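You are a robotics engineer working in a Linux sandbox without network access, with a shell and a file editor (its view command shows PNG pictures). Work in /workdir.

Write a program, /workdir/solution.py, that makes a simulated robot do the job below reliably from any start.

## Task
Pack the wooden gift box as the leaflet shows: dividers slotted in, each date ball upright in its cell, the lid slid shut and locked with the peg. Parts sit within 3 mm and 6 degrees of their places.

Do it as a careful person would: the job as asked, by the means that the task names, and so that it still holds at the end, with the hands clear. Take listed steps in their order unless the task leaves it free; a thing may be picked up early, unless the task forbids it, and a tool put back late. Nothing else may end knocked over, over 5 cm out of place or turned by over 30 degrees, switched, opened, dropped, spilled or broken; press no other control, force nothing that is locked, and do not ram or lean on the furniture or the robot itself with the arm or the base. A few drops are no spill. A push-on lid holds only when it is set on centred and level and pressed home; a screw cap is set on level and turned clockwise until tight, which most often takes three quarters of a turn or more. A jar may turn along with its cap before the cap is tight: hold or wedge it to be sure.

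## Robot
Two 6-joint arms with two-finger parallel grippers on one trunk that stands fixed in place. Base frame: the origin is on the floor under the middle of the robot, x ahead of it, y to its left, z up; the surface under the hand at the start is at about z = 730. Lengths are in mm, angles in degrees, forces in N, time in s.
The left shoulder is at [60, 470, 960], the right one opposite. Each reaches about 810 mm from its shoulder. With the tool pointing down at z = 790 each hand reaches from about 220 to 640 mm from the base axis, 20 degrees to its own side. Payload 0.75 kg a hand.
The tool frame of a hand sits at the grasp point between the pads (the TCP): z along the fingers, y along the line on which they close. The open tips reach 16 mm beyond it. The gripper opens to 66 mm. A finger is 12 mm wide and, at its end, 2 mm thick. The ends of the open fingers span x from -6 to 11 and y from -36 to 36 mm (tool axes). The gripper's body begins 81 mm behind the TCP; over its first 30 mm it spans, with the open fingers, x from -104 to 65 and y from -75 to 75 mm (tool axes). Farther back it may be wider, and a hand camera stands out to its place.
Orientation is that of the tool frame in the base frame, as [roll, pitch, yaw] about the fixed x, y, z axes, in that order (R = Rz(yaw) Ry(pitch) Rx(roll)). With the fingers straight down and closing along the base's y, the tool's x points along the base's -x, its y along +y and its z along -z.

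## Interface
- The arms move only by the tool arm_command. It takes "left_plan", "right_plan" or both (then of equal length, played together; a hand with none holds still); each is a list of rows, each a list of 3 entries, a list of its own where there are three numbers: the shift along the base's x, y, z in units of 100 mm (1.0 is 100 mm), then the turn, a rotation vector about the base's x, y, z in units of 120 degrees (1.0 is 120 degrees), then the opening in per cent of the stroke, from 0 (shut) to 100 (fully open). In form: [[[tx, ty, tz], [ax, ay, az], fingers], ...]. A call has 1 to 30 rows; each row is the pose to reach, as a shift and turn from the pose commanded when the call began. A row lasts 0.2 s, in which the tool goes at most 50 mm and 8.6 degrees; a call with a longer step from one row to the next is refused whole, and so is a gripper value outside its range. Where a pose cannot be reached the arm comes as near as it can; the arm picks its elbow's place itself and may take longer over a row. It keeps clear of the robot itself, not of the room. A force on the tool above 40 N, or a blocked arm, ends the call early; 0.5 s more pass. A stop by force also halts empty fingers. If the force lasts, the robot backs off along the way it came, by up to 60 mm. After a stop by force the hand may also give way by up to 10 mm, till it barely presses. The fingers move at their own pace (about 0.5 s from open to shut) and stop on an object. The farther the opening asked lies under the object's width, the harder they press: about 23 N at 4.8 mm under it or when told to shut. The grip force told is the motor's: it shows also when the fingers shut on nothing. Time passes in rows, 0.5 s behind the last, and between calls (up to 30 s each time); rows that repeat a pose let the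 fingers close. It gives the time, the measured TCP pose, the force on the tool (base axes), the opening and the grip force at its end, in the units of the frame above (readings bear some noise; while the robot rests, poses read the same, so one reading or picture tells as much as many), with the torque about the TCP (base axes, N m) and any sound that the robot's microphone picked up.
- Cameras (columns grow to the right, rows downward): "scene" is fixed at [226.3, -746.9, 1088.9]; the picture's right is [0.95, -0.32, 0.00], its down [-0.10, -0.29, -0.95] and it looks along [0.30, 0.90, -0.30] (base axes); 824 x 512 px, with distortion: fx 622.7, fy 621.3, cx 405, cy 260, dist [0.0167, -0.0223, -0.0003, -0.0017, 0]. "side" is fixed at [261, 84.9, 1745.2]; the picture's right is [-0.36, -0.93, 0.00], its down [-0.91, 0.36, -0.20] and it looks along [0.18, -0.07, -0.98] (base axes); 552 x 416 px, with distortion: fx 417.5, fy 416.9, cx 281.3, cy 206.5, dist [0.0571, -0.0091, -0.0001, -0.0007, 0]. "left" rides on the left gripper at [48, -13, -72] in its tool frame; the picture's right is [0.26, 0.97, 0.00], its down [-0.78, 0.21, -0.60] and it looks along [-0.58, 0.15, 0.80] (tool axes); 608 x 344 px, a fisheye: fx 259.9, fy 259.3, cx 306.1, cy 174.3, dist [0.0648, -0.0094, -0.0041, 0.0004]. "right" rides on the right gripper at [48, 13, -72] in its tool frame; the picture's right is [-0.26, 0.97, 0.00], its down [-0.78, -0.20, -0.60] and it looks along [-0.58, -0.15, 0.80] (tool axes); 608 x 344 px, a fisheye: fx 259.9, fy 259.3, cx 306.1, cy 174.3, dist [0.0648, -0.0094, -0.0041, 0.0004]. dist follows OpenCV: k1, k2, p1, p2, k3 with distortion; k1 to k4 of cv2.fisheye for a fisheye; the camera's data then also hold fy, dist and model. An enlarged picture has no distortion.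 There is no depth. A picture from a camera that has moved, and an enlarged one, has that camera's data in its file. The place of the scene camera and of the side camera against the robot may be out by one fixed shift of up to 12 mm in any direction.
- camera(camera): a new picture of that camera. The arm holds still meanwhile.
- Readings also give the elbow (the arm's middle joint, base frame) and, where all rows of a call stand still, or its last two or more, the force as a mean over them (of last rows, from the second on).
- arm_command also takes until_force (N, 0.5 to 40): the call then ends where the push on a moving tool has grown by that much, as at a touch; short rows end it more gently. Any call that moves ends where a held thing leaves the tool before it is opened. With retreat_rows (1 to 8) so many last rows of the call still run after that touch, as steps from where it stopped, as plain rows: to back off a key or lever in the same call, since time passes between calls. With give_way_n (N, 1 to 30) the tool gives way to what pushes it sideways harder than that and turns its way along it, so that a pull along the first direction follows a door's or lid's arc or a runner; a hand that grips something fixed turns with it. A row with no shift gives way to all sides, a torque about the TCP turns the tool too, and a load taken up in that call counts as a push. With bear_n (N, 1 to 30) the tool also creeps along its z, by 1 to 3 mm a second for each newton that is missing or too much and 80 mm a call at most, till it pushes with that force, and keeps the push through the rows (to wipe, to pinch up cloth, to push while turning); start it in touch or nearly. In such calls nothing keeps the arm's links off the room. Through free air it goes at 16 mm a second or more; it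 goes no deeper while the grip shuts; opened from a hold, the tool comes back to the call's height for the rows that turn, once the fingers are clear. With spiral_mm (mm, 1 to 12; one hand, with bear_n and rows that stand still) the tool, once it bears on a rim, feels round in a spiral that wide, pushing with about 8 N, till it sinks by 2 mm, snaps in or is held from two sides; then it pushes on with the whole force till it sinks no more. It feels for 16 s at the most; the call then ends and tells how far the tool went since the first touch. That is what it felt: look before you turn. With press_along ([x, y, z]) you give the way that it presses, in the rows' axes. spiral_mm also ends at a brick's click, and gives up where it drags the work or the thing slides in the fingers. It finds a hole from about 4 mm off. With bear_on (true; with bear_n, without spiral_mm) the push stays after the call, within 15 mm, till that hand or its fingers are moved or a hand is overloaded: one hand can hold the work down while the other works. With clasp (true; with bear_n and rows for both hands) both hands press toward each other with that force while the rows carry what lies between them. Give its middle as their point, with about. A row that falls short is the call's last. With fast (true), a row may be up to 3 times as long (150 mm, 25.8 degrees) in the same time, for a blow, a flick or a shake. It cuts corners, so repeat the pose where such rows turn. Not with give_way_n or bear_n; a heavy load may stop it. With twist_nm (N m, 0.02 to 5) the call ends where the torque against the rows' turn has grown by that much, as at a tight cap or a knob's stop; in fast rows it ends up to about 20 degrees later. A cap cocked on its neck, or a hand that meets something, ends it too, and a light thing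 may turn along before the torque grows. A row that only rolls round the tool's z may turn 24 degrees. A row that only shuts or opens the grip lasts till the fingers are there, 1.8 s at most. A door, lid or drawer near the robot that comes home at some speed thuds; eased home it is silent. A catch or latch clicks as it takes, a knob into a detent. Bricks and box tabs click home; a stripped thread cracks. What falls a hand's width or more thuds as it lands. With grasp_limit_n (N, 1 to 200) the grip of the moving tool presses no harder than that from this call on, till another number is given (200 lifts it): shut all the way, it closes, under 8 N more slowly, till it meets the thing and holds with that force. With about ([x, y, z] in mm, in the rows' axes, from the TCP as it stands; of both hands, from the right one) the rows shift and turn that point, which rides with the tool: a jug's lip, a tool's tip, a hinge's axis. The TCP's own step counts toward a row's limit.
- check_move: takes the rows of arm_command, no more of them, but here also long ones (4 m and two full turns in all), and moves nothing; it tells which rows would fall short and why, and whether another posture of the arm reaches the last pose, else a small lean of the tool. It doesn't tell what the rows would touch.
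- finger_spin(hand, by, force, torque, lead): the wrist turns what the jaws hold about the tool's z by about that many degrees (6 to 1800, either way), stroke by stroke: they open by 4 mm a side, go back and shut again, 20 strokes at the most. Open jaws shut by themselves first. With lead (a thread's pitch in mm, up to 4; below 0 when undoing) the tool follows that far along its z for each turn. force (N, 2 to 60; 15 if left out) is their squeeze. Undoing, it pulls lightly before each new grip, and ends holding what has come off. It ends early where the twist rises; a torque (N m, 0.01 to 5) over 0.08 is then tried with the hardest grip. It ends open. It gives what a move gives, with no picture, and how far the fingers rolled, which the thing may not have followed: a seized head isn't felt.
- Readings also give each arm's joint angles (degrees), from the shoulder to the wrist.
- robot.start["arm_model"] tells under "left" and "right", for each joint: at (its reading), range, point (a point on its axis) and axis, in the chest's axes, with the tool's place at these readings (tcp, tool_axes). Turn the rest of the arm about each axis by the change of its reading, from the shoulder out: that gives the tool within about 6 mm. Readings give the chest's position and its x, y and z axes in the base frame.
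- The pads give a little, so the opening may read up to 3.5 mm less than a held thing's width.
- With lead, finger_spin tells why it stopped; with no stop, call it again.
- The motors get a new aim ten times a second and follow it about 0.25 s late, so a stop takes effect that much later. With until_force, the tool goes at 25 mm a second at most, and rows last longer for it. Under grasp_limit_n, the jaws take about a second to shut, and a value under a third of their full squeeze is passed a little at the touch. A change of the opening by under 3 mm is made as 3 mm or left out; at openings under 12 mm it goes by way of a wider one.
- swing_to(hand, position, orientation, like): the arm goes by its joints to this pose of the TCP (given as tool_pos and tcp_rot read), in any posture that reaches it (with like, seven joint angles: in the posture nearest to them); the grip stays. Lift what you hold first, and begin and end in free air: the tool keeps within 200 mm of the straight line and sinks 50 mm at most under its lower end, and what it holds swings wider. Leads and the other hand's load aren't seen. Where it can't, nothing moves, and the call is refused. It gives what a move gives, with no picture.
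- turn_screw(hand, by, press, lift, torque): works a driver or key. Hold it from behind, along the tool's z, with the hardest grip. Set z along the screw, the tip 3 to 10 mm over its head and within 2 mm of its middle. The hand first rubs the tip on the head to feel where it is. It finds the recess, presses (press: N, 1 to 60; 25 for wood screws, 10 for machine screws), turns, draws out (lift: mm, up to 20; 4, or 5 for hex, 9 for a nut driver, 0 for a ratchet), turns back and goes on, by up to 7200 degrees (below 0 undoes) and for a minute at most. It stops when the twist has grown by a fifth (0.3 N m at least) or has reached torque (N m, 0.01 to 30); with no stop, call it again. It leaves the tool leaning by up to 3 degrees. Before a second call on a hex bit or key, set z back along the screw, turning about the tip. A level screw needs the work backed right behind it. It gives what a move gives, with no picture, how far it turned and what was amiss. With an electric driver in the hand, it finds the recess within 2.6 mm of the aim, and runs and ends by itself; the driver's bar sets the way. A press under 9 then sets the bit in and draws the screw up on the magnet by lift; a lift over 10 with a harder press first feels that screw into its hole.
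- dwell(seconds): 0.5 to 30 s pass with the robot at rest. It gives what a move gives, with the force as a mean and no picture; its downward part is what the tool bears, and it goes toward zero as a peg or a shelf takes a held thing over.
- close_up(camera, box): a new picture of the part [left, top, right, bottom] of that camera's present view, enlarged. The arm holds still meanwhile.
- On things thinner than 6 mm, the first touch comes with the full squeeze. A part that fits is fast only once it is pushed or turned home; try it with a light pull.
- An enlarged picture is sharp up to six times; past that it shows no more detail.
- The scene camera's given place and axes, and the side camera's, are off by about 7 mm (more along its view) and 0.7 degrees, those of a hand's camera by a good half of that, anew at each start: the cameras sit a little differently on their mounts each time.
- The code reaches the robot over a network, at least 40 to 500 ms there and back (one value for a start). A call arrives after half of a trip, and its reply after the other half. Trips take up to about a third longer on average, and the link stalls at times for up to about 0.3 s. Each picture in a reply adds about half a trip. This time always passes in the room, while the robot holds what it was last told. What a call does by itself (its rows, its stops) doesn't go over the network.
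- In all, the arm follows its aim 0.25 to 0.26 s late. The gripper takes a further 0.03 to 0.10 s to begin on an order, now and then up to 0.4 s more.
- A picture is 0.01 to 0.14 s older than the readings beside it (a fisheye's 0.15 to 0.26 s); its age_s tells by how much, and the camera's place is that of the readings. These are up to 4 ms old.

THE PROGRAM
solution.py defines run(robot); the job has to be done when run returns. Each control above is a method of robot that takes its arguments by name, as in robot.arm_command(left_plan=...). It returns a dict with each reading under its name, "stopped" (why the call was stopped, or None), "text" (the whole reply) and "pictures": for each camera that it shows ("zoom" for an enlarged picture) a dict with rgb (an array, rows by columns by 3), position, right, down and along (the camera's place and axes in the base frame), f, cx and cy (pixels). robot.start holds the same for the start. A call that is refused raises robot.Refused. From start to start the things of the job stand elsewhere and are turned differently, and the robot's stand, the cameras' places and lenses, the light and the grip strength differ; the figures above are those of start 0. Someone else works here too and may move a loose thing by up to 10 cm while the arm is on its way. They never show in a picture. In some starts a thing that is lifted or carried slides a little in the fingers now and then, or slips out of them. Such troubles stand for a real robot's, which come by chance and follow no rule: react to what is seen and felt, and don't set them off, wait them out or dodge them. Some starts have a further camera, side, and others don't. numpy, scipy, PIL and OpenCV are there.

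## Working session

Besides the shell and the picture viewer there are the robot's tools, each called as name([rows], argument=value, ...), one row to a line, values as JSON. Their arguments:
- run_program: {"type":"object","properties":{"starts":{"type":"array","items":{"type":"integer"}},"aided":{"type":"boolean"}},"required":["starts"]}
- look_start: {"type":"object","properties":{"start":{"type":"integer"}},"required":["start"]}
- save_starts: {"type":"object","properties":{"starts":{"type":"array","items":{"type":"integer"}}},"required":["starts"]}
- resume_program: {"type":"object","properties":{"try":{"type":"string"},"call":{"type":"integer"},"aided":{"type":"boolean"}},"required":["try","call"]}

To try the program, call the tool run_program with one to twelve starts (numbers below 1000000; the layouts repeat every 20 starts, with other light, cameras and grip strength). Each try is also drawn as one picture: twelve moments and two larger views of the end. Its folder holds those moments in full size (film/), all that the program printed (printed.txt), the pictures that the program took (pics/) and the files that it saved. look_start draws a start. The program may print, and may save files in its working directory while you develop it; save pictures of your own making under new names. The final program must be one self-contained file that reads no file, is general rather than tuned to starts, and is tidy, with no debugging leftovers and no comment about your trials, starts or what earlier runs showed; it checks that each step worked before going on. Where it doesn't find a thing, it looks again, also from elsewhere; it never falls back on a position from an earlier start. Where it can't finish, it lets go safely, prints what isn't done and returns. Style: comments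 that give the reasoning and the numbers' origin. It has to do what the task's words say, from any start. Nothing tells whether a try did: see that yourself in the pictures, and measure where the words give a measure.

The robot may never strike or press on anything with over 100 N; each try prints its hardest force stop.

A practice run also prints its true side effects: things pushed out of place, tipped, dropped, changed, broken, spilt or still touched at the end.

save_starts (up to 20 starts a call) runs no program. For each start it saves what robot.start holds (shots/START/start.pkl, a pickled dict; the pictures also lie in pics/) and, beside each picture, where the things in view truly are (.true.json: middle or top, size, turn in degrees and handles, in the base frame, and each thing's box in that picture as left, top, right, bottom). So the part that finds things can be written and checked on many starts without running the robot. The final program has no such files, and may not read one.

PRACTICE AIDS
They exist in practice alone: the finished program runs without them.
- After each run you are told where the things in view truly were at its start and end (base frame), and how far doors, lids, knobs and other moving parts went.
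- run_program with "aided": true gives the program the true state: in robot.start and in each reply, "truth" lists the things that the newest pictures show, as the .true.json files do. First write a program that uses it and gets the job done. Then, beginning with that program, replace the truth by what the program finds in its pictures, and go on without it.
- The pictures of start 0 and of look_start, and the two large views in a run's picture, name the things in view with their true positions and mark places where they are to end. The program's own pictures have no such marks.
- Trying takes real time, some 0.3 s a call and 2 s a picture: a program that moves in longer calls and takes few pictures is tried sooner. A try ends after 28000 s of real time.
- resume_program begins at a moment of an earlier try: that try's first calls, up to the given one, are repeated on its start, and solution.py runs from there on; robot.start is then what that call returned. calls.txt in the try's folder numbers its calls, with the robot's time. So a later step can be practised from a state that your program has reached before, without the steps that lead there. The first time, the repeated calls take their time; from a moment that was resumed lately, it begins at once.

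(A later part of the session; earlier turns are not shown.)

```bash
cd /workdir && cat src/c_shapes.py src/e_find.py src/z_run.py
```

```text
# ---------------------------------------------------------------- the things

# The box's frame lies on the table under the middle of the inside: x toward the far wall, y toward
# the sill, the low wall that the lid comes in over. The dividers' slots are cut into birch liners.
INSIDE_X, INSIDE_Y = 82.0, 91.0
FLOOR_Z, LINER_Z, SILL_Z, RIM_Z = 6.0, 30.0, 46.0, 55.0
SLOT_X, SLOT_Y = 26.5, 29.5


def box_blocks():
    """The empty box as it looks: its rounded edges show about 0.7 mm lower than the faces lie."""
    x, y, liner, slot = 81.7, 90.8, 3.6, 1.9
    blocks = [((-91, 91), (-99.9, 105.1), (0, 5), WALNUT),
              ((liner - x, x - liner), (liner - y, y - liner), (5, 5.9), FELT),
              ((-91, 91), (-99.9, -y), (0, 54.2), WALNUT),
              ((-91, 91), (y, 105.1), (0, 45.3), WALNUT)]
    for s in (-1, 1):
        blocks += [((s * x, s * 91), (-99.9, 89.5), (0, 54.2), WALNUT),
                   ((s * 86, s * 91), (89.5, 105.1), (0, 49.2), WALNUT)]
        for span in ((-x, -SLOT_X - slot), (slot - SLOT_X, SLOT_X - slot), (SLOT_X + slot, x)):
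            blocks.append((span, (s * (y - liner), s * y), (5.9, 29.3), BIRCH))
        for span in ((-y, -SLOT_Y - slot), (slot - SLOT_Y, SLOT_Y - slot), (SLOT_Y + slot, y)):
            blocks.append(((s * (x - liner), s * x), span, (5.9, 29.3), BIRCH))
    return blocks


def pale_tops(blocks):
    """Pale skins for the tops of liners and dividers: the clearest lines in a packed box."""
    return [(xs, ys, (max(zs), max(zs) + 0.05), PALE) for xs, ys, zs, material in blocks
            if material == BIRCH and max(zs) > LINER_Z - 1]


class FingerOutline:
    """The three straight edges of each finger's outline as its own camera sees them (tool frame).

    Their ends, as (x, y beyond the pad, z), are fitted to pictures of the fingers at several openings.
    """

    def __init__(self, opening):
        lines = [((9.1, 1.3, 16), (15.2, 15.3, -15), 24), ((9.1, 0.1, 16), (-0.8, 0.1, 16), 10),
                 ((-0.8, 0.1, 16), (-7.8, 2.0, -4), 24)]
        points, along, inside = [], [], []
        for side, (start, end, count) in itertools.product((-1, 1), lines):
            start, end, middle = (np.array([start, end, (4, 3, 0)]) + (0, opening / 2, 0)) * (1, side, 1)
            points += list(start + np.outer(np.linspace(0.1, 0.92, count), end - start))
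            along += [unit(end - start)] * count
            inside += [middle] * count
        self.points, self.along, self.inside = np.array(points), np.array(along), np.array(inside)

    def edges(self, view, pose, others=()):
        pixels = view.pixels(put(pose, self.points))
        ahead = view.pixels(put(pose, self.points + 0.1 * self.along))
        normals = unit(ahead - pixels)[:, ::-1] * (1, -1)
        outward = pixels - view.pixels(put(pose, self.inside))
        normals *= np.sign((normals * outward).sum(1))[:, None]
        step = COLOURS[TABLE] - np.log([53.0, 53.0, 54.0])  # wood against the fingers' grey
        return self.points, pixels, normals, np.tile(step, (len(pixels), 1))


def finger_points(opening):
    """Points on the outer edges of both wedge-shaped fingers, from the tips 45 mm back (tool frame)."""
    return np.array([(x, side * (opening / 2 + 1.6 + 0.45 * back), 16 - back)
                     for back in np.arange(0, 46, 1.5) for side in (-1, 1)
                     for x in (-0.8 - 0.42 * back, 9.1 + 0.22 * back)])


def hand_shape(opening):
    """The fingers as stacks of blocks, 1 mm larger than their outline: what they may hide."""
    sections = [(10.3 + 0.2 * back, 2.3 + 0.45 * back, (14 - back, 18 - back)) for back in range(1, 32, 4)]
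    sections += [(15.5, 24, (-30, -15)), (22, 24, (-81, -30))]
    return Shape("hand", [((max(0.35 * zs[0] - 7.6, -25), front),
                           (side * (opening / 2 - 0.7), side * (opening / 2 + thick)), zs, ANY)
                          for side in (-1, 1) for front, thick, zs in sections])


# A divider's frame lies in the middle of its lower edge, x along it.
DIVIDER_HEIGHT = 24.0


def divider_blocks(long):
    """A 3 mm board with two 4 mm notches: from the top in a long one, from below in a short one."""
    half, notch, solid = (90.5, SLOT_Y, (0, 12)) if long else (81.5, SLOT_X, (12, 24))
    spans = (-half, -notch - 2), (2 - notch, notch - 2), (notch + 2, half)
    return ([(span, (-1.5, 1.5), (0, 24), BIRCH) for span in spans]
            + [((x - 2, x + 2), (-1.5, 1.5), solid, BIRCH) for x in (-notch, notch)])


def divider_shape(long):
    return Shape("long divider" if long else "short divider", divider_blocks(long), WALNUT, spacing=1.5)


# A ball's frame lies under the middle of its paper cup, a peg's at its tip.
BALL_MIDDLE, BALL_RADIUS, CUP_RIM = 17.0, 15.9, 14.5
PEG_NECK, PEG_TOP = 26.0, 40.0
NAMES = {COCONUT: "coconut ball", PISTACHIO: "pistachio ball", COCOA: "cocoa ball"}


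class Ball(Round):
    """A date ball in its paper cup. Crumbs and flutes blur its outline; a third of it has to show."""

    def __init__(self, flavour):
        dome = [(BALL_MIDDLE + BALL_RADIUS * np.sin(a), BALL_RADIUS * np.cos(a))
                for a in np.radians(np.arange(-30, 90, 6))]
        super().__init__(NAMES[flavour], [[(0, 11.5), (CUP_RIM, 17.2)], dome], flavour, least=0.33)

    def cast(self, eye, rays):
        """It hides what a sphere just large enough for ball and cup would."""
        middle = np.array([0, 0, 15.5]) - eye
        nearest = rays @ middle
        inside = 18.5 ** 2 - middle @ middle + nearest ** 2
        hit = (inside > 0) & (nearest > 0)
        return np.where(hit, ANY, self.ground), np.where(hit, nearest - np.sqrt(np.abs(inside)), 1e5)


def peg_shape(sunk):
    """The brass peg, standing that deep in a hole."""
    head = [(PEG_NECK, 4), (PEG_NECK + 2, 7), (PEG_TOP - 2, 7), (PEG_TOP, 5)]
    return Round("peg", [head, [(sunk, 2.4), (PEG_NECK, 2.4)]][:1 + (sunk < PEG_NECK)], BRASS)


# The lid's frame is the box's, when the lid is shut.
PANE_TOP, BAR_TOP, BAR_Y, NOSE_Y = 49.0, 60.0, 98.0, -94.0
HOLE = shift(-53.3, BAR_Y, BAR_TOP)
BAR = (-81, 81), (91, 105), (SILL_Z, BAR_TOP)


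def gold_line(width):
    """The line round the lid's window in twelve blocks; width(middle, across) gives each its width."""
    blocks = []
    for side, part in itertools.product((-1, 1), (-1, 0, 1)):
        for middle, across, length in (((76 * side, 50 * part, PANE_TOP), np.array([1, 0, 0]), 50),
                                       ((47 * part, 80.5 * side, PANE_TOP), np.array([0, 1, 0]), 47)):
            size = width(middle, across) * across + length * across[[1, 0, 2]] + (0, 0, 0.05)
            blocks.append((*zip(middle - size / 2, middle + size / 2), GOLD))
    return blocks


class Lid(Shape):
    """The lid is clear and shows by its gold line. Its handle, a walnut bar, only hides things."""

    def __init__(self):
        super().__init__("lid", [(*BAR, ANY)], WALNUT, least=0.45, fewest=18)

    def edges(self, view, pose, others=()):
        def width(middle, across):
            """The line is 2.4 mm wide; the picture's blur, of about 4 pixels, adds in quadrature."""
            along = across[[1, 0, 2]]
            here, aside, ahead = view.pixels(put(pose, [middle, middle + across, middle + along]))
            pixels_per_mm = abs(np.linalg.det([unit(ahead - here), aside - here]))
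            return np.hypot(2.4, 4 / max(pixels_per_mm, 0.5))

        return Shape(self.name, [(*BAR, ANY)] + gold_line(width), WALNUT).edges(view, pose, others)


LID = Lid()


# ---------------------------------------------------------------- finding things

TABLE_Z = 730.0
TRAY_Z = TABLE_Z + 10  # top of the balls' tray and of the board that the dividers stand on


def find_box(view, shape, shut=False):
    """Look for the box anywhere in a view: by its felt, the one broad yellow patch, or by its lid."""
    if shut:
        return view.fit(shape, find_lid(view, [TABLE_Z + PANE_TOP]).pose, slack(2, 2, 0.5, 1))
    colour, usable, places = view.map(TABLE_Z + 15, view.middle(TABLE_Z), 260, 2.0)
    red, green, blue = np.moveaxis(np.log(colour), -1, 0)
    yellow = 2 * green - red - blue
    # Felt lies about 0.6 above any of the woods in this measure, whatever the camera's tint.
    felt = usable & (yellow > np.median(yellow[usable]) + 0.3)
    felt = cv2.morphologyEx(felt.astype(np.uint8), cv2.MORPH_OPEN, np.ones((3, 3), np.uint8))
    felt = cv2.morphologyEx(felt, cv2.MORPH_CLOSE, np.ones((13, 13), np.uint8))
    # The felt is about 150 by 170 mm; what a finger hides counts neither for nor against a place.
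    score = cv2.blur(np.where(felt, 1.0, -1.0 * usable), (85, 75), borderType=cv2.BORDER_CONSTANT)
    x, y, _ = places[score >= score.max() - 0.02].mean(0)
    best = Fit(np.eye(4))
    # The walls hide a strip of the felt, and the arm isn't calibrated yet: hence the wide slack.
    for aside, angle in itertools.product((0, -20, 20), (0, -12, 12, -24, 24)):
        guess = shift(x, y + aside, TABLE_Z) @ turn(z=angle)
        best = better(best, view.fit(shape, guess, slack(12, 10, 3.5, 5)))
        if best.share > 0.78 and best.count > 250:
            break
    return best


def read_top_edge(view, pose):
    """From a pale line along pose's x: where its middle is, whether it is long, and whether gold."""
    ticks = np.arange(-140.0, 141)
    lines = np.stack(np.meshgrid(ticks, [0, -12, 12], [DIVIDER_HEIGHT - 0.5]), -1)[:, :, 0]
    pixels = view.pixels(put(inv(view.pose) @ pose, lines))
    top, one, other = np.log(view.sample(view.colour, pixels))
    # Birch is about 1 above walnut in the logarithm of green.
    pale = (np.clip(top - np.minimum(one, other), 0, 0.7)[:, 1] - 0.35) * view.usable(pixels[0])
    off = np.abs(ticks[95:-95, None] - ticks)
    # A short divider's top is one pale run; a long one's is longer, and broken by its notches.
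    scores = np.array([(off < 81.5) @ pale, ((off < 90.5) & (abs(off - SLOT_Y) > 2)) @ pale])
    long, index = np.unravel_index(scores.argmax(), scores.shape)
    # The lid's gold line is as long and as wide, but 0.7 of its contrast is yellow; of birch's, 0.3.
    red, green, blue = np.median((top - (one + other) / 2)[off[index] < 75], axis=0)
    return ticks[95 + index], bool(long), 2 * green - red - blue > 0.5 * green


def fit_divider(view, guess):
    """(fit, whether it is a long one) of a divider that stands along guess's x, or None."""
    # Its long edges place it sideways whatever its kind; only then can its top be read.
    guess = view.fit(divider_shape(False), guess, [0.1, 3, 1, 1, 0.3, 1.5]).pose
    along, long, gold = read_top_edge(view, guess)
    fit = view.fit(divider_shape(long), guess @ shift(along), [2, 1, 2, 1, 0.5, 0.5], enough=0.85)
    return (fit, long) if fit.share > 0.65 and fit.count > 80 and not gold else None


def find_dividers(view, middle):
    """What fit_divider gives for the dividers that stand near middle."""
    colour, usable, places = view.map(TRAY_Z + DIVIDER_HEIGHT - 3, middle, 170)
    green = cv2.GaussianBlur(np.log(colour[..., 1]), (0, 0), 1.0)
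    size = len(green)
    scores = []
    for angle in range(-30, 31, 2):
        # Turned so that a divider runs along a row, it is a pale ridge about 160 mm long.
        spin = cv2.getRotationMatrix2D((size // 2, size // 2), -angle, 1)
        turned = cv2.warpAffine(green, spin, (size, size))
        valid = cv2.warpAffine(usable.astype(np.float32), spin, (size, size))
        ridge = turned - np.maximum(np.roll(turned, 10, 0), np.roll(turned, -10, 0))
        score = cv2.blur(np.clip(ridge, -0.1, 0.4) * valid, (171, 1))
        scores.append(cv2.warpAffine(score, spin, (size, size), flags=cv2.WARP_INVERSE_MAP))
    scores = np.array(scores)
    found = []
    # A whole divider scores the ridge's cap of 0.4; one that is mostly hidden still gets a third.
    while len(found) < 4 and scores.max() > 0.12:
        index, row, col = np.unravel_index(scores.argmax(), scores.shape)
        guess = shift(*places[row, col, :2], TRAY_Z) @ turn(z=90 + 2 * index - 30)
        found += filter(None, [fit_divider(view, guess)])
        local = np.abs(put(inv(guess), places))
        scores[:, (local[..., 0] < 170) & (local[..., 1] < 14)] = 0
    return found


def find_round(view, shape, height, radius, middle, half, others, least=0.6):
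    """Fits of the round things of one kind that stand near middle, the best first.

    On the level plane at that height over the tray they show as spots of that radius, which differ
    from all their sides alike. The misfit is 0 for such a spot and 1 for plain wood.
    """
    colour, usable, places = view.map(TRAY_Z + height, middle, half, 1.5)
    colour = cv2.GaussianBlur(np.log(colour), (0, 0), radius / 6)
    step = COLOURS[shape.own] - COLOURS[BIRCH]
    misfits = []
    for angle in np.radians(np.arange(0, 360, 30)):
        by = np.rint(1.1 * radius * np.array([np.cos(angle), np.sin(angle)])).astype(int)
        error = colour - np.roll(colour, by, (0, 1)) - step
        misfits.append(np.minimum((error @ SCATTER * error).sum(2) / (step @ SCATTER @ step), 1))
    misfit = cv2.GaussianBlur(np.where(usable, np.mean(misfits, 0), 1), (0, 0), radius / 5)
    fits = []
    for _ in range(5):
        row, col = np.unravel_index(misfit.argmin(), misfit.shape)
        if misfit[row, col] > 0.6:
            break
        guess = shift(*places[row, col, :2], TRAY_Z)
        fit = view.fit(shape, guess, slack(4, 1), others, enough=0.6)
        if fit.share > least and fit.count > 20:
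            fits.append(fit)
        misfit[norm(places - places[row, col], axis=2) < 2 * radius] = 1
    return fits


# A ball stands, or has rolled onto the side of its cup, onto the cup's rim, or beyond that; the
# angles are those at which its shape rests on a plane.
ON_ITS_SIDE = 71
POSTURES = [np.eye(4)] + [turn(z=way) @ turn(y=over) for over in (ON_ITS_SIDE, 107, 131)
                          for way in range(0, 360, 10)]


def posture_misfits(view, shape, middle):
    """How far (mean square, mm) the outline of the ball round middle is from each posture's."""
    sight = middle - view.pose[:3, 3]
    angles = np.radians(np.arange(0, 360, 7.5))
    waves = np.c_[np.cos(angles), np.sin(angles), np.ones_like(angles)]
    outward = waves[:, :2] @ np.linalg.svd(sight[None])[2][1:]
    # Along each spoke the outline lies where the ball's colour (level 1) gives way to the ground's
    # (level 0). The ball's own shadow has 0.3 for the dark cocoa, and less than 0 for the others.
    ticks = np.arange(9, 29, 0.2)
    pixels = view.pixels(put(inv(view.pose), middle + outward[:, None] * ticks[:, None]))
    colour = np.log(view.sample(view.colour, pixels))
    step = COLOURS[shape.own] - COLOURS[BIRCH]
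    level = (colour - np.median(colour[:, -20:], axis=(0, 1))) @ SCATTER @ step / (step @ SCATTER @ step)
    seen = ticks[np.cumsum(level.clip(0, 1) - (0.65 if shape.own == COCOA else 0.38), 1).argmax(1)]
    # A posture's outline is the hull of the ball and of its cup, in perspective.
    cups = np.array([put(posture, shape.parts[0] - (0, 0, BALL_MIDDLE)) for posture in POSTURES])
    cups /= 1 + cups @ sight[:, None] / (sight @ sight)
    support = (cups @ outward.T).max(1).clip(BALL_RADIUS)
    expected = (support[:, None] / (outward @ outward.T).clip(0.01)).min(2)
    good = view.usable(pixels).all(1) & (abs(seen - 18) < 6)
    if good.mean() < 0.5:
        return np.zeros(len(POSTURES))
    # What a shift or a change of size would explain says nothing about the posture.
    error, waves = (expected - seen)[:, good], waves[good]
    return np.minimum((error - error @ waves @ np.linalg.pinv(waves)) ** 2, 2).mean(1)


def find_lid(view, heights):
    """Look for the lid at these heights, by its gold line: a thin, bright, yellow rectangle."""
    best = Fit(np.eye(4))
    for height in heights:
        colour, usable, places = view.map(height, view.middle(height), 240, 1.5)
        red, green, blue = np.moveaxis(np.log(colour), -1, 0)
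        gold = cv2.morphologyEx(2 * green - blue, cv2.MORPH_TOPHAT, np.ones((7, 7), np.uint8))
        gold = cv2.GaussianBlur(np.clip(gold * usable, 0, 1), (0, 0), 1.5)
        tries = []
        for angle in range(-42, 43, 3):
            corners = put(turn(z=angle), [(-76, -81, 0), (76, -81, 0), (76, 81, 0), (-76, 81, 0)])
            frame = cv2.polylines(np.zeros((161, 161), np.float32),
                                  [np.rint(80 + corners[:, 1::-1] / 1.5).astype(np.int32)], True, 1)
            score = cv2.filter2D(gold, -1, frame, borderType=cv2.BORDER_CONSTANT)
            x, y, _ = places[np.unravel_index(score.argmax(), score.shape)]
            tries.append((score.max(), x, y, angle))
        _, x, y, angle = max(tries)
        guess = shift(x, y, height) @ turn(z=angle)
        for tip in (0, -5, -10):  # a lid that has slipped may lie with its nose on the box
            fit = view.fit(LID, guess @ turn(x=tip) @ shift(z=-PANE_TOP), slack(5, 4, 2, 2))
            best = better(best, fit)
            if best.share > 0.8 and best.count > 400:
                return best
    return best


def run(robot):
    packer = Packer(robot)
    steps = packer.steps()
    while steps and packer.persist(*steps[0]):
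        steps.pop(0)
    if steps:
        packer.attempt("letting go", packer.let_go)
        print("Not done:", ", ".join(what for what, _ in steps))
```

```bash
cd /workdir && sed -n 1,470p src/f_job.py
```

```text
# ---------------------------------------------------------------- the job

# The leaflet's view from above, as (row from near to far, column from right to left).
CELLS = {COCONUT: [(1, 1), (0, 0), (-1, -1)], PISTACHIO: [(-1, 1), (0, -1), (1, 0)],
         COCOA: [(1, -1), (-1, 0), (0, 1)]}
CELL_SIZE = 2 * SLOT_X, 2 * SLOT_Y
# With the box here the right arm reaches its far left cell, and the left arm all of its slots.
WORK = shift(378, 28, TABLE_Z)
# Where a hand waits: high over its own side of the table, out of the other's way.
PARK = {"left": aim(420, 350, 920, -90), "right": aim(440, -260, 900, 10)}
# The tool's pose in a divider's frame: over its middle, the fingertips 14 mm down its faces.
DIVIDER_GRIP = shift(-3, 0, 26) @ turn(x=180)
# Within these tilts the gripper's body and its camera pass over the balls on the tray.
TILTS = range(-20, 36, 5)
# 4 N hold a ball; from 7 N on it would keep a dent. A grip on its cup's rim reads 31 to 34 mm.
BALL_SQUEEZE, BALL_WIDTHS = 4, (28, 36)
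FULL_SQUEEZE = 200  # lifts the limit


def bearing(arm, pose):
    """The heading from an arm's shoulder to a pose."""
    x, y, _ = pose[:3, 3] - arm.chain.points[1]
    return np.degrees(np.arctan2(y, x))


def divider_pose(long, side):
    """A divider's place in the box: long ones run along y, short ones along x."""
    if long:
        return shift(side * SLOT_X, 0, FLOOR_Z) @ turn(z=90)
    return shift(0, side * SLOT_Y, FLOOR_Z) @ turn(z=180)


def askew(home):
    """The wrist's turn that takes a divider's ends 8 mm off the walls, its side to the right hand."""
    return turn(z=-25 if np.isclose(heading(home), 90) else 25)


def high_end(pose):
    """The height of the higher end of a divider's lower edge."""
    return put(pose, [(-85, 0, 0), (85, 0, 0)])[:, 2].max()


def cell_pose(cell):
    """A ball's place in the box. It sinks into the felt a little."""
    return shift(*np.multiply(cell, CELL_SIZE), FLOOR_Z - 0.7)


def ball_grip(yaw, tilt, roll):
    """The tool's pose in a ball's frame: the pads' last few mm take the cup by its rim."""
    return grasp(0, 0, CUP_RIM + 0.5, yaw, tilt, roll, depth=4)


def lid_pose(out, height, dip):
    """The lid that far out of the box, its nose that high over the sill and dipped by dip degrees."""
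    return shift(0, NOSE_Y + out, SILL_Z + height) @ turn(x=dip) @ shift(0, -NOSE_Y, -SILL_Z)


class Packer:
    """The job's steps, with what they have achieved so far. Each can be begun again after trouble."""

    def __init__(self, robot):
        self.robot = robot
        self.arms = self.left, self.right = Arm(robot, "left"), Arm(robot, "right")
        self.box = None  # its pose
        self.blocks = []  # its model
        self.build(box_blocks())
        self.balls = {}  # cell: (shape, pose in the box)
        self.vacant = []  # places that balls were taken from
        self.calibrated = False
        self.slotted = False  # the present divider stands between the walls
        self.shut = False
        self.pegged = False  # the peg has been let go in the lid's hole

    # -------- shared means

    def build(self, blocks):
        """Add to the box's model what has become a part of it."""
        self.blocks = self.blocks + blocks
        self.box_shape = Shape("box", self.blocks, fewest=45)

    def packed(self):
        return [(shape, self.box @ at) for shape, at in self.balls.values()]

    def bare_box(self):
        return [(self.box_shape, self.box)]

    def around(self):
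        """The box and the balls in it: what may stand before or behind another thing."""
        return self.bare_box() + self.packed()

    def see_box(self, view, off, others=()):
        """Update the box's pose as this camera in this posture sees it; it may be off by off mm.

        It stands on the table, so only the calibration's rest of error lifts or tips it.
        """
        self.box = view.locate(self.box_shape, upright(self.box, TABLE_Z), slack(off, 1.5, 0.5, 0.6 * off),
                               self.packed() + list(others), wider=[3, 3, 1, 1, 1, 3])

    def see_load(self, arm, view, doubt, others=()):
        """The pose of what an arm holds. Twice the doubt off, it has slid in the fingers."""
        pose = view.locate(arm.load, arm.pose @ arm.held, doubt, others)
        if np.abs(gap(inv(arm.held) @ inv(arm.pose) @ pose, np.eye(4)) / doubt).max() > 2:
            arm.held = inv(arm.pose) @ pose
        return pose

    def search(self, arm, what, spots, find):
        """Look from one spot after another till find gives something."""
        arm.asked = STROKE
        for spot in filter(arm.reaches, spots):
            arm.move(spot)
            found = find()
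            if found is not None:
                return found
        raise Trouble(f"no {what} is to be seen")

    def fits(self, arm, tool):
        """Whether the arm reaches a pose outside the box, with its open fingers 3 mm clear of that."""
        points = put(inv(self.box) @ tool, finger_points(52))
        return not (np.abs(points) < (94, 108, RIM_Z + 3)).all(1).any() and arm.reaches(tool)

    def facing(self, arm, place, grip):
        """A round thing may be taken at any yaw: its pose, turned to suit the arm, or None."""
        poses = (shift(*place[:3, 3]) @ turn(z=bearing(arm, place) + aside - heading(grip @ DOWN))
                 for aside in (0, 20, 40, -20, 60))
        return next((pose for pose in poses if self.fits(arm, pose @ grip)), None)

    def take(self, arm, shape, place, grip, doubt, opening, widths, squeeze=FULL_SQUEEZE, others=()):
        """Come down on a thing seen at place and grip it; two looks on the way show if it was moved.

        grip is the tool's pose in the thing's frame, widths the openings that a good grip reads.
        """
        arm.asked = max(opening, 52)  # wide, so that the camera sees between the fingers
        arm.move(shift(z=45) @ place @ grip)
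        place = arm.look(put(place @ grip, TIPS)).locate(shape, place, doubt, others)
        arm.asked = opening
        arm.move(place @ grip, pace=12)
        arm.settle(place @ grip, 0.8, 1)
        now = arm.peer().locate(shape, place, 0.4 * doubt, others)
        if norm(gap(now @ grip, arm.pose)[:3]) > 4:  # under half a pad's width
            raise Trouble(f"the {shape.name} doesn't stand between the fingers")
        arm.grip(0, grasp_limit_n=squeeze)
        if not widths[0] < arm.opening < widths[1]:
            arm.grip(opening)
            raise Trouble(f"the fingers didn't get the {shape.name}")
        arm.load, arm.held, arm.source, arm.slipped = shape, inv(arm.pose) @ now, now, False

    # -------- the box

    def calibrate(self):
        """Find the box, and with it the faults of cameras and joints, from seven sides."""
        left, right = self.arms
        # Here the fingers show against the wood, and a swing makes each arm's command known.
        left.swing(aim(440, 110, 950, 0, -10))
        right.swing(aim(420, -300, 900))
        for arm in self.arms:
            if not arm.calibrate_eye():
                arm.rise(-40)
                arm.calibrate_eye()
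        sightings = []

        def note(arm, fit):
            sightings.append((arm, arm.angles, inv(arm.pose) @ fit.pose, fit.spread))
            self.box = calibrate_joints(self.arms, sightings, self.box)

        def find(arm):
            fit = find_box(arm.look(), self.box_shape)
            return fit if fit.share > 0.7 and fit.count > 200 else None

        def go_round(arm, spots):
            """Views with unlike yaws and tilts tell the joints' offsets from one another."""
            for spot in spots:
                arm.move(shift(*self.box[:3, 3]) @ spot)
                fit = arm.look().fit(self.box_shape, self.box, slack(6, 3, 1, 2))
                if fit.share < 0.7:
                    raise Trouble("the box isn't seen well")
                note(arm, fit)
            arm.move(PARK[arm.side])

        spots = (aim(420, 105, 930, -45), aim(440, 110, 950, 0, -10), aim(470, 170, 930, -90),
                 aim(400, 30, 930, -60))
        fit = self.search(left, "box", spots, partial(find, left))
        self.box = upright(fit.pose, TABLE_Z)
        note(left, fit)
        go_round(left, [aim(-110, 60, 170, -25), aim(-70, 30, 130, -90, 15), aim(-20, 150, 150, -80)])
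        spots = (shift(*self.box[:3, 3]) @ aim(-110, y, 170, 45, 10) for y in (-130, -90, -170))
        note(right, self.search(right, "box", spots, partial(find, right)))
        go_round(right, [aim(-130, -50, 130, 10, 25), aim(-30, -140, 130, 90, 20)])
        self.build(pale_tops(self.blocks))
        self.calibrated = True

    def free_arm(self):
        return self.right if self.left.load else self.left

    def find_box_again(self):
        arm = self.free_arm()

        def find():
            view = arm.look()
            fit = view.fit(self.box_shape, self.box, slack(5, 3, 0.5, 3), self.packed())
            if fit.share < 0.65:
                fit = find_box(view, self.box_shape, self.shut)
            return fit.pose if fit.share > 0.55 and fit.count > 150 else None

        spots = [WORK @ aim(x, arm.sign * y, 180, arm.sign * yaw)
                 for x, y, yaw in ((22, 110, -90), (102, 130, -90), (2, 60, -30))]
        self.box = self.search(arm, "box", spots, find)

    def drag_box(self, goal):
        """Slide the box over the table, held by its near wall (9 mm thick) above the liner."""
        arm = self.free_arm()
        grips = (grasp(-INSIDE_X - 4.5, 0, LINER_Z + 9, -90 * arm.sign, tilt) for tilt in range(5, 36, 5))
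        grip = next((grip for grip in grips if arm.reaches(self.box @ grip) and arm.reaches(goal @ grip)), None)
        if grip is None:
            raise Trouble("the box is out of reach")
        arm.asked = 26
        arm.move(self.box @ shift(z=45) @ grip)
        self.see_box(arm.look(), 4)
        arm.move(self.box @ grip, pace=12)
        arm.settle(self.box @ grip, 1.5, 1)
        arm.grip(0, grasp_limit_n=FULL_SQUEEZE)
        if not 3 < arm.opening < 11:
            arm.grip(26)
            raise Trouble("the fingers didn't get the box's wall")
        # The arm trails its command by some mm under the drag.
        beyond = shift(*(5 * unit(goal[:3, 3] - self.box[:3, 3]))) @ goal
        arm.move(beyond @ inv(upright(self.box, TABLE_Z)) @ arm.pose, pace=8, free=False)
        self.box = goal
        arm.grip(26)
        arm.rise(60)
        arm.asked = STROKE
        arm.move(goal @ aim(0, 130 * arm.sign, 160, -90 * arm.sign))
        self.see_box(arm.look(), 5)

    def fetch_box(self):
        for _ in range(3):
            error = gap(self.box, WORK)
            # So much the arms' reach has to spare at the farthest cell and slot.
            if abs(error[0]) < 16 and abs(error[1]) < 11 and abs(error[5]) < 5:
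                return
            self.drag_box(WORK)
        raise Trouble("the box doesn't come to where both arms reach it")

    # -------- dividers

    def grip_divider(self, shape, place):
        """The opening of 22 mm passes between dividers that stand 32 mm apart."""
        arm = self.left
        self.take(arm, shape, place, DIVIDER_GRIP, slack(3, 2, 0.5, 1), 22, (0.8, 5), others=self.around())
        # The shut fingers have brought it into their middle plane.
        slid = gap(DIVIDER_GRIP @ arm.held, np.eye(4))
        arm.held = inv(DIVIDER_GRIP) @ step_pose(slid * (1, 0, 1, 0, 1, 0))

    def take_divider(self, long):
        arm, shape = self.left, divider_shape(long)

        def find():
            under = (*arm.pose[:2, 3], TRAY_Z + DIVIDER_HEIGHT)
            found = find_dividers(arm.look(under), under)
            # A finger may hide an end or the notches, so the kind is told again from right above.
            for fit, _ in sorted(found, key=lambda one: (one[1] != long, -one[0].count)):
                arm.move(upright(fit.pose, TRAY_Z) @ shift(55, 0, 125) @ turn(x=180))
                closer = fit_divider(arm.look(put(fit.pose, (20, 0, DIVIDER_HEIGHT))), fit.pose)
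                if closer and closer[1] == long:
                    return closer[0].pose
            return None

        # Over the left side of the table, tilted back so that the fingers hide less of it.
        spots = aim(370, 330, 910, -90, -10), aim(420, 310, 930, -90, -10), aim(340, 350, 930, -80, -5)
        self.grip_divider(shape, upright(self.search(arm, shape.name, spots, find), TRAY_Z))
        arm.rise(70)

    def see_held_divider(self, home, low=True, slid=1):
        """The held divider's pose in the frame of its place in the box, from both hands' cameras.

        Its own hand's camera looks along it and sees only a stub: that tells the place sideways
        and the heading. The other one sees its side: the place lengthwise, height and pitch.
        slid scales how far it may have slid between the pads.
        """
        arm, helper = self.arms
        view = arm.look(put(arm.pose, (20, -8, 16)))
        own = arm.pose @ arm.held
        if low:
            # From this near too little of the box shows to tell its lean; that stays as last seen.
            self.box = view.locate(self.box_shape, self.box, slack(1.5, 0.2, 0.02, 1), [(arm.load, own)])
        else:
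            self.see_box(view, 3, [(arm.load, own)])
        fit = view.fit(arm.load, own, [0.5, 0.2, 0.7, 0.2, 0.5, 0.15], self.around())
        own = fit.pose if arm.load.shown_by(fit) else own
        view = helper.look(put(self.box, (0, 0, 35)), 240)
        view.hands.append((hand_shape(arm.opening), arm.pose))
        box = view.locate(self.box_shape, upright(self.box), slack(3, 2, 0.5, 0.7), [(arm.load, own)])
        link = self.box @ inv(box)  # the two arms' errors differ; the box is common to both
        doubt = [2, 0.03, 2.5 * slid, 0.1, 1.5 * slid, 0.03]
        now = link @ view.locate(arm.load, inv(link) @ own, doubt, [(self.box_shape, box)])
        arm.held = inv(arm.pose) @ now
        return inv(self.box @ home) @ now

    def lower_divider(self, home):
        """Bring the divider from over the rim to between the walls, 4 mm over its slots.

        It is only 1 mm shorter than the box is wide. So it goes down askew, and only the wrist,
        which moves smoothly, turns it straight.
        """
        arm, low = self.left, DIVIDER_HEIGHT + 4

        def tool(height):
            return self.box @ home @ shift(z=height) @ inv(arm.held) @ askew(home)

        arm.move(tool(64))
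        self.see_held_divider(home, low=False, slid=1.5)
        arm.settle(tool(60), 1.5, 3)
        arm.move(tool(low + 3), pace=10)
        for _ in range(7):
            arm.settle(tool(low), 0.3, 1.6, 2)
            self.see_held_divider(home)
            straight = inv(self.box @ home) @ arm.pose @ inv(askew(home)) @ arm.held
            along, aside, height, _, pitch, _ = np.abs(gap(straight, shift(z=low)))
            height += 1.5 * pitch  # a degree of pitch lowers an end by 1.5 mm
            if along < 0.6 and aside < 1.5 and height < 2.6:
                break
        # The soft arm and the loose box give way by 2 mm.
        if along > 2 or height > 4:
            raise Trouble("the divider doesn't go down between the walls")
        self.slotted = True
        arm.move(arm.pose @ inv(askew(home)), free=False)

    def line_up_divider(self, home, aside, height):
        """Steer the divider between the walls till it is level and that far aside and up."""
        arm, inside = self.left, height < DIVIDER_HEIGHT
        for _ in range(8):
            now = self.see_held_divider(home)
            error = np.abs(gap(now, shift(0, aside, height)))
            # A degree of heading shifts the ends by 1.5 mm; the slots have 0.5 mm of play a side.
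            miss = 0 if inside else error[1] + 1.5 * error[5]
            if (miss < 0.65 and error[2] < 2.2 and error[4] < 1) or miss > 10:
                break
            # Lengthwise the walls have it now; to pull against them would only drag the box.
            arm.settle(self.box @ home @ shift(now[0, 3], aside, height) @ inv(arm.held), 0.15, 2, 1)
        if miss > 2:
            raise Trouble("the divider doesn't line up with its slots")

    def drop_divider(self, home):
        """Let the divider drop from 3 mm over its slots; the fingers stay round it till it is in."""
        arm = self.left
        shape = arm.load
        try:
            # The measure may be off by as much as the slots' play, so after a miss the aim varies.
            for aside in (0, 0, 0.7, -0.7, 1.4, -1.4):
                self.line_up_divider(home, aside, DIVIDER_HEIGHT + 3)
                arm.release(12)
                arm.grip(0)
                # Fingers that shut on nothing tell that it has dropped.
                if arm.opening < 0.8:
                    return
                arm.load, arm.held = shape, arm.held @ shift(z=-6)
                if high_end(self.see_held_divider(home, slid=2)) < DIVIDER_HEIGHT - 3:
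                    return
            raise Trouble("the divider doesn't drop into its slots")
        except Trouble:
            # Drawn straight up between the walls it might wedge and lift the box.
            if arm.load:
                arm.move(self.box @ home @ shift(z=DIVIDER_HEIGHT + 4) @ inv(arm.held), free=False)
                arm.move(arm.pose @ askew(home), free=False)
                self.slotted = False
            raise

    def see_divider(self, shape, home):
        """The pose of a divider that is in or on its slots, in the frame of its place."""
        arm = self.left
        arm.asked = STROKE
        arm.move(self.box @ aim(-60, 70, 130, -45))  # over a corner, both kinds show their sides
        view = arm.look(put(self.box, (0, 0, 20)), 260)
        self.see_box(view, 2, [(shape, self.box @ home)])
        best = Fit(self.box)
        for out in (0, 0.5, 1):  # the farther out of its slots, the less they guide it
            if best.share < 0.75:
                prior = self.box @ home @ shift(z=out * DIVIDER_HEIGHT)
                doubt = [0.5, 0.5 + 2 * out, 5, 1, 2, 0.3 + out]
                best = better(best, view.fit(shape, prior, doubt, self.around()))
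        if not shape.shown_by(best):
            raise Trouble(f"the {shape.name} isn't seen in the box")
        return inv(self.box @ home) @ best.pose

    def add_divider(self, long, side):
        arm, helper = self.arms
        shape, home = divider_shape(long), divider_pose(long, side)
        helper.asked = STROKE
        helper.move(self.box @ aim(-150, -190, 140, 57, 15))  # clear of the other hand's body
        if not self.slotted:
            if not arm.load:
                self.take_divider(long)
            self.lower_divider(home)
            self.drop_divider(home)
        for last in (False, False, False, True):
            if arm.opening < 12:
                arm.release(12)
                arm.rise(45)
            seat = self.see_divider(shape, home)
            if high_end(seat) < 2.5:  # 3 mm are allowed
                break
            if last:
                raise Trouble("the divider doesn't go home")
            # When one end drops 3 degrees ahead of the other, it wedges between the walls.
            self.grip_divider(shape, self.box @ home @ seat)
            if high_end(seat) < DIVIDER_HEIGHT - 2:
                self.line_up_divider(home, 0, 4)
            else:
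                self.drop_divider(home)
        self.slotted = False
        # Like the liners, it looks a little lower than it is.
        corners = (put(home, np.array(block[:3]).T).round(3) for block in divider_blocks(long))
        blocks = [(*np.minimum(pair, (np.inf, np.inf, LINER_Z - 0.4)).T, BIRCH) for pair in corners]
        self.build(blocks + pale_tops(blocks))

    # -------- balls outside the box

    def see_ball(self, shape, place):
        """The pose of a ball that stands or lies near place, from two sides; None if it has gone."""
        arm, misfits, view = self.right, 0, None
        for side in (-45, 45):
            over = shift(*place[:3, 3]) @ turn(z=bearing(arm, place))
            spot = next(filter(arm.reaches, (over @ aim(5, side, 85, 0, tilt) for tilt in (5, 20, 35))), None)
            if spot is not None:
                arm.move(spot)
                view = arm.look(put(place, (0, 0, BALL_MIDDLE)))
                place = view.fit(shape, place, slack(7, 4), self.around()).pose
                misfits += posture_misfits(view, shape, put(place, (0, 0, BALL_MIDDLE)))
        if view is None:
            return None
        # The right posture leads by 0.2 or more. Only a fallen ball lies, so standing gets half of that.
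        misfits[0] -= 0.1
        place = shift(*put(place, (0, 0, BALL_MIDDLE))) @ POSTURES[misfits.argmin()] @ shift(z=-BALL_MIDDLE)
        fit = view.fit(shape, place, slack(3, 3), self.around())
        return fit.pose if fit.share > 0.45 else None

    def find_ball(self, shape):
        """The pose of the nearest such ball outside the box."""
        arm = self.right

        def find():
            # The outline of a standing ball fits only a third of one that lies.
            found = find_round(arm.look(), shape, 18, 16.5, arm.pose[:2, 3], 240, self.around(), least=0.3)
            places = [fit.pose for fit in found if np.abs((inv(self.box) @ fit.pose)[:2, 3]).max() > 105]
            places.sort(key=lambda place: norm(place[:3, 3] - arm.chain.points[1]))
            poses = (self.see_ball(shape, place) for place in places)
            return next((pose for pose in poses if pose is not None), None)

        # Over the right side of the table, then farther and farther round it.
        spots = [aim(x, y, 895, yaw, tilt) for x, y, yaw, tilt in
                 ((450, -215, 10, 0), (520, -215, 10, 0), (430, -150, 10, 0), (430, -310, 20, 0),
                  (540, -290, 20, 0), (340, -230, 10, 0), (560, -20, 45, 20), (500, -400, 10, 0))]
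        return self.search(arm, shape.name, spots, find)

    def lift_ball(self, shape, place, grip):
        """Take a ball, lift it over the box's rim, and see how it sits in the fingers."""
        arm = self.right
        self.take(arm, shape, place, grip, slack(4, 3), 52, BALL_WIDTHS, BALL_SQUEEZE)
        self.vacant.append(put(place, (0, 0, BALL_MIDDLE)) - (0, 0, BALL_MIDDLE))
        arm.rise(58)
        arm.held = inv(arm.pose) @ arm.peer().locate(shape, arm.pose @ arm.held, slack(2, 1))

    def righting_grip(self, place):
        """The grip on a ball from which tilting the hand brings it nearest to upright."""
        rim = put(place, (0, 0, CUP_RIM))
        grips = [inv(place) @ grasp(*rim, yaw, tilt, depth=5) for yaw in range(-60, 150, 10) for tilt in TILTS]
        grips.sort(key=lambda grip: min(lean(aim(0, 0, 0, 0, tilt) @ inv(grip)) for tilt in TILTS))
        for grip in grips:
            if self.fits(self.right, place @ grip):
```

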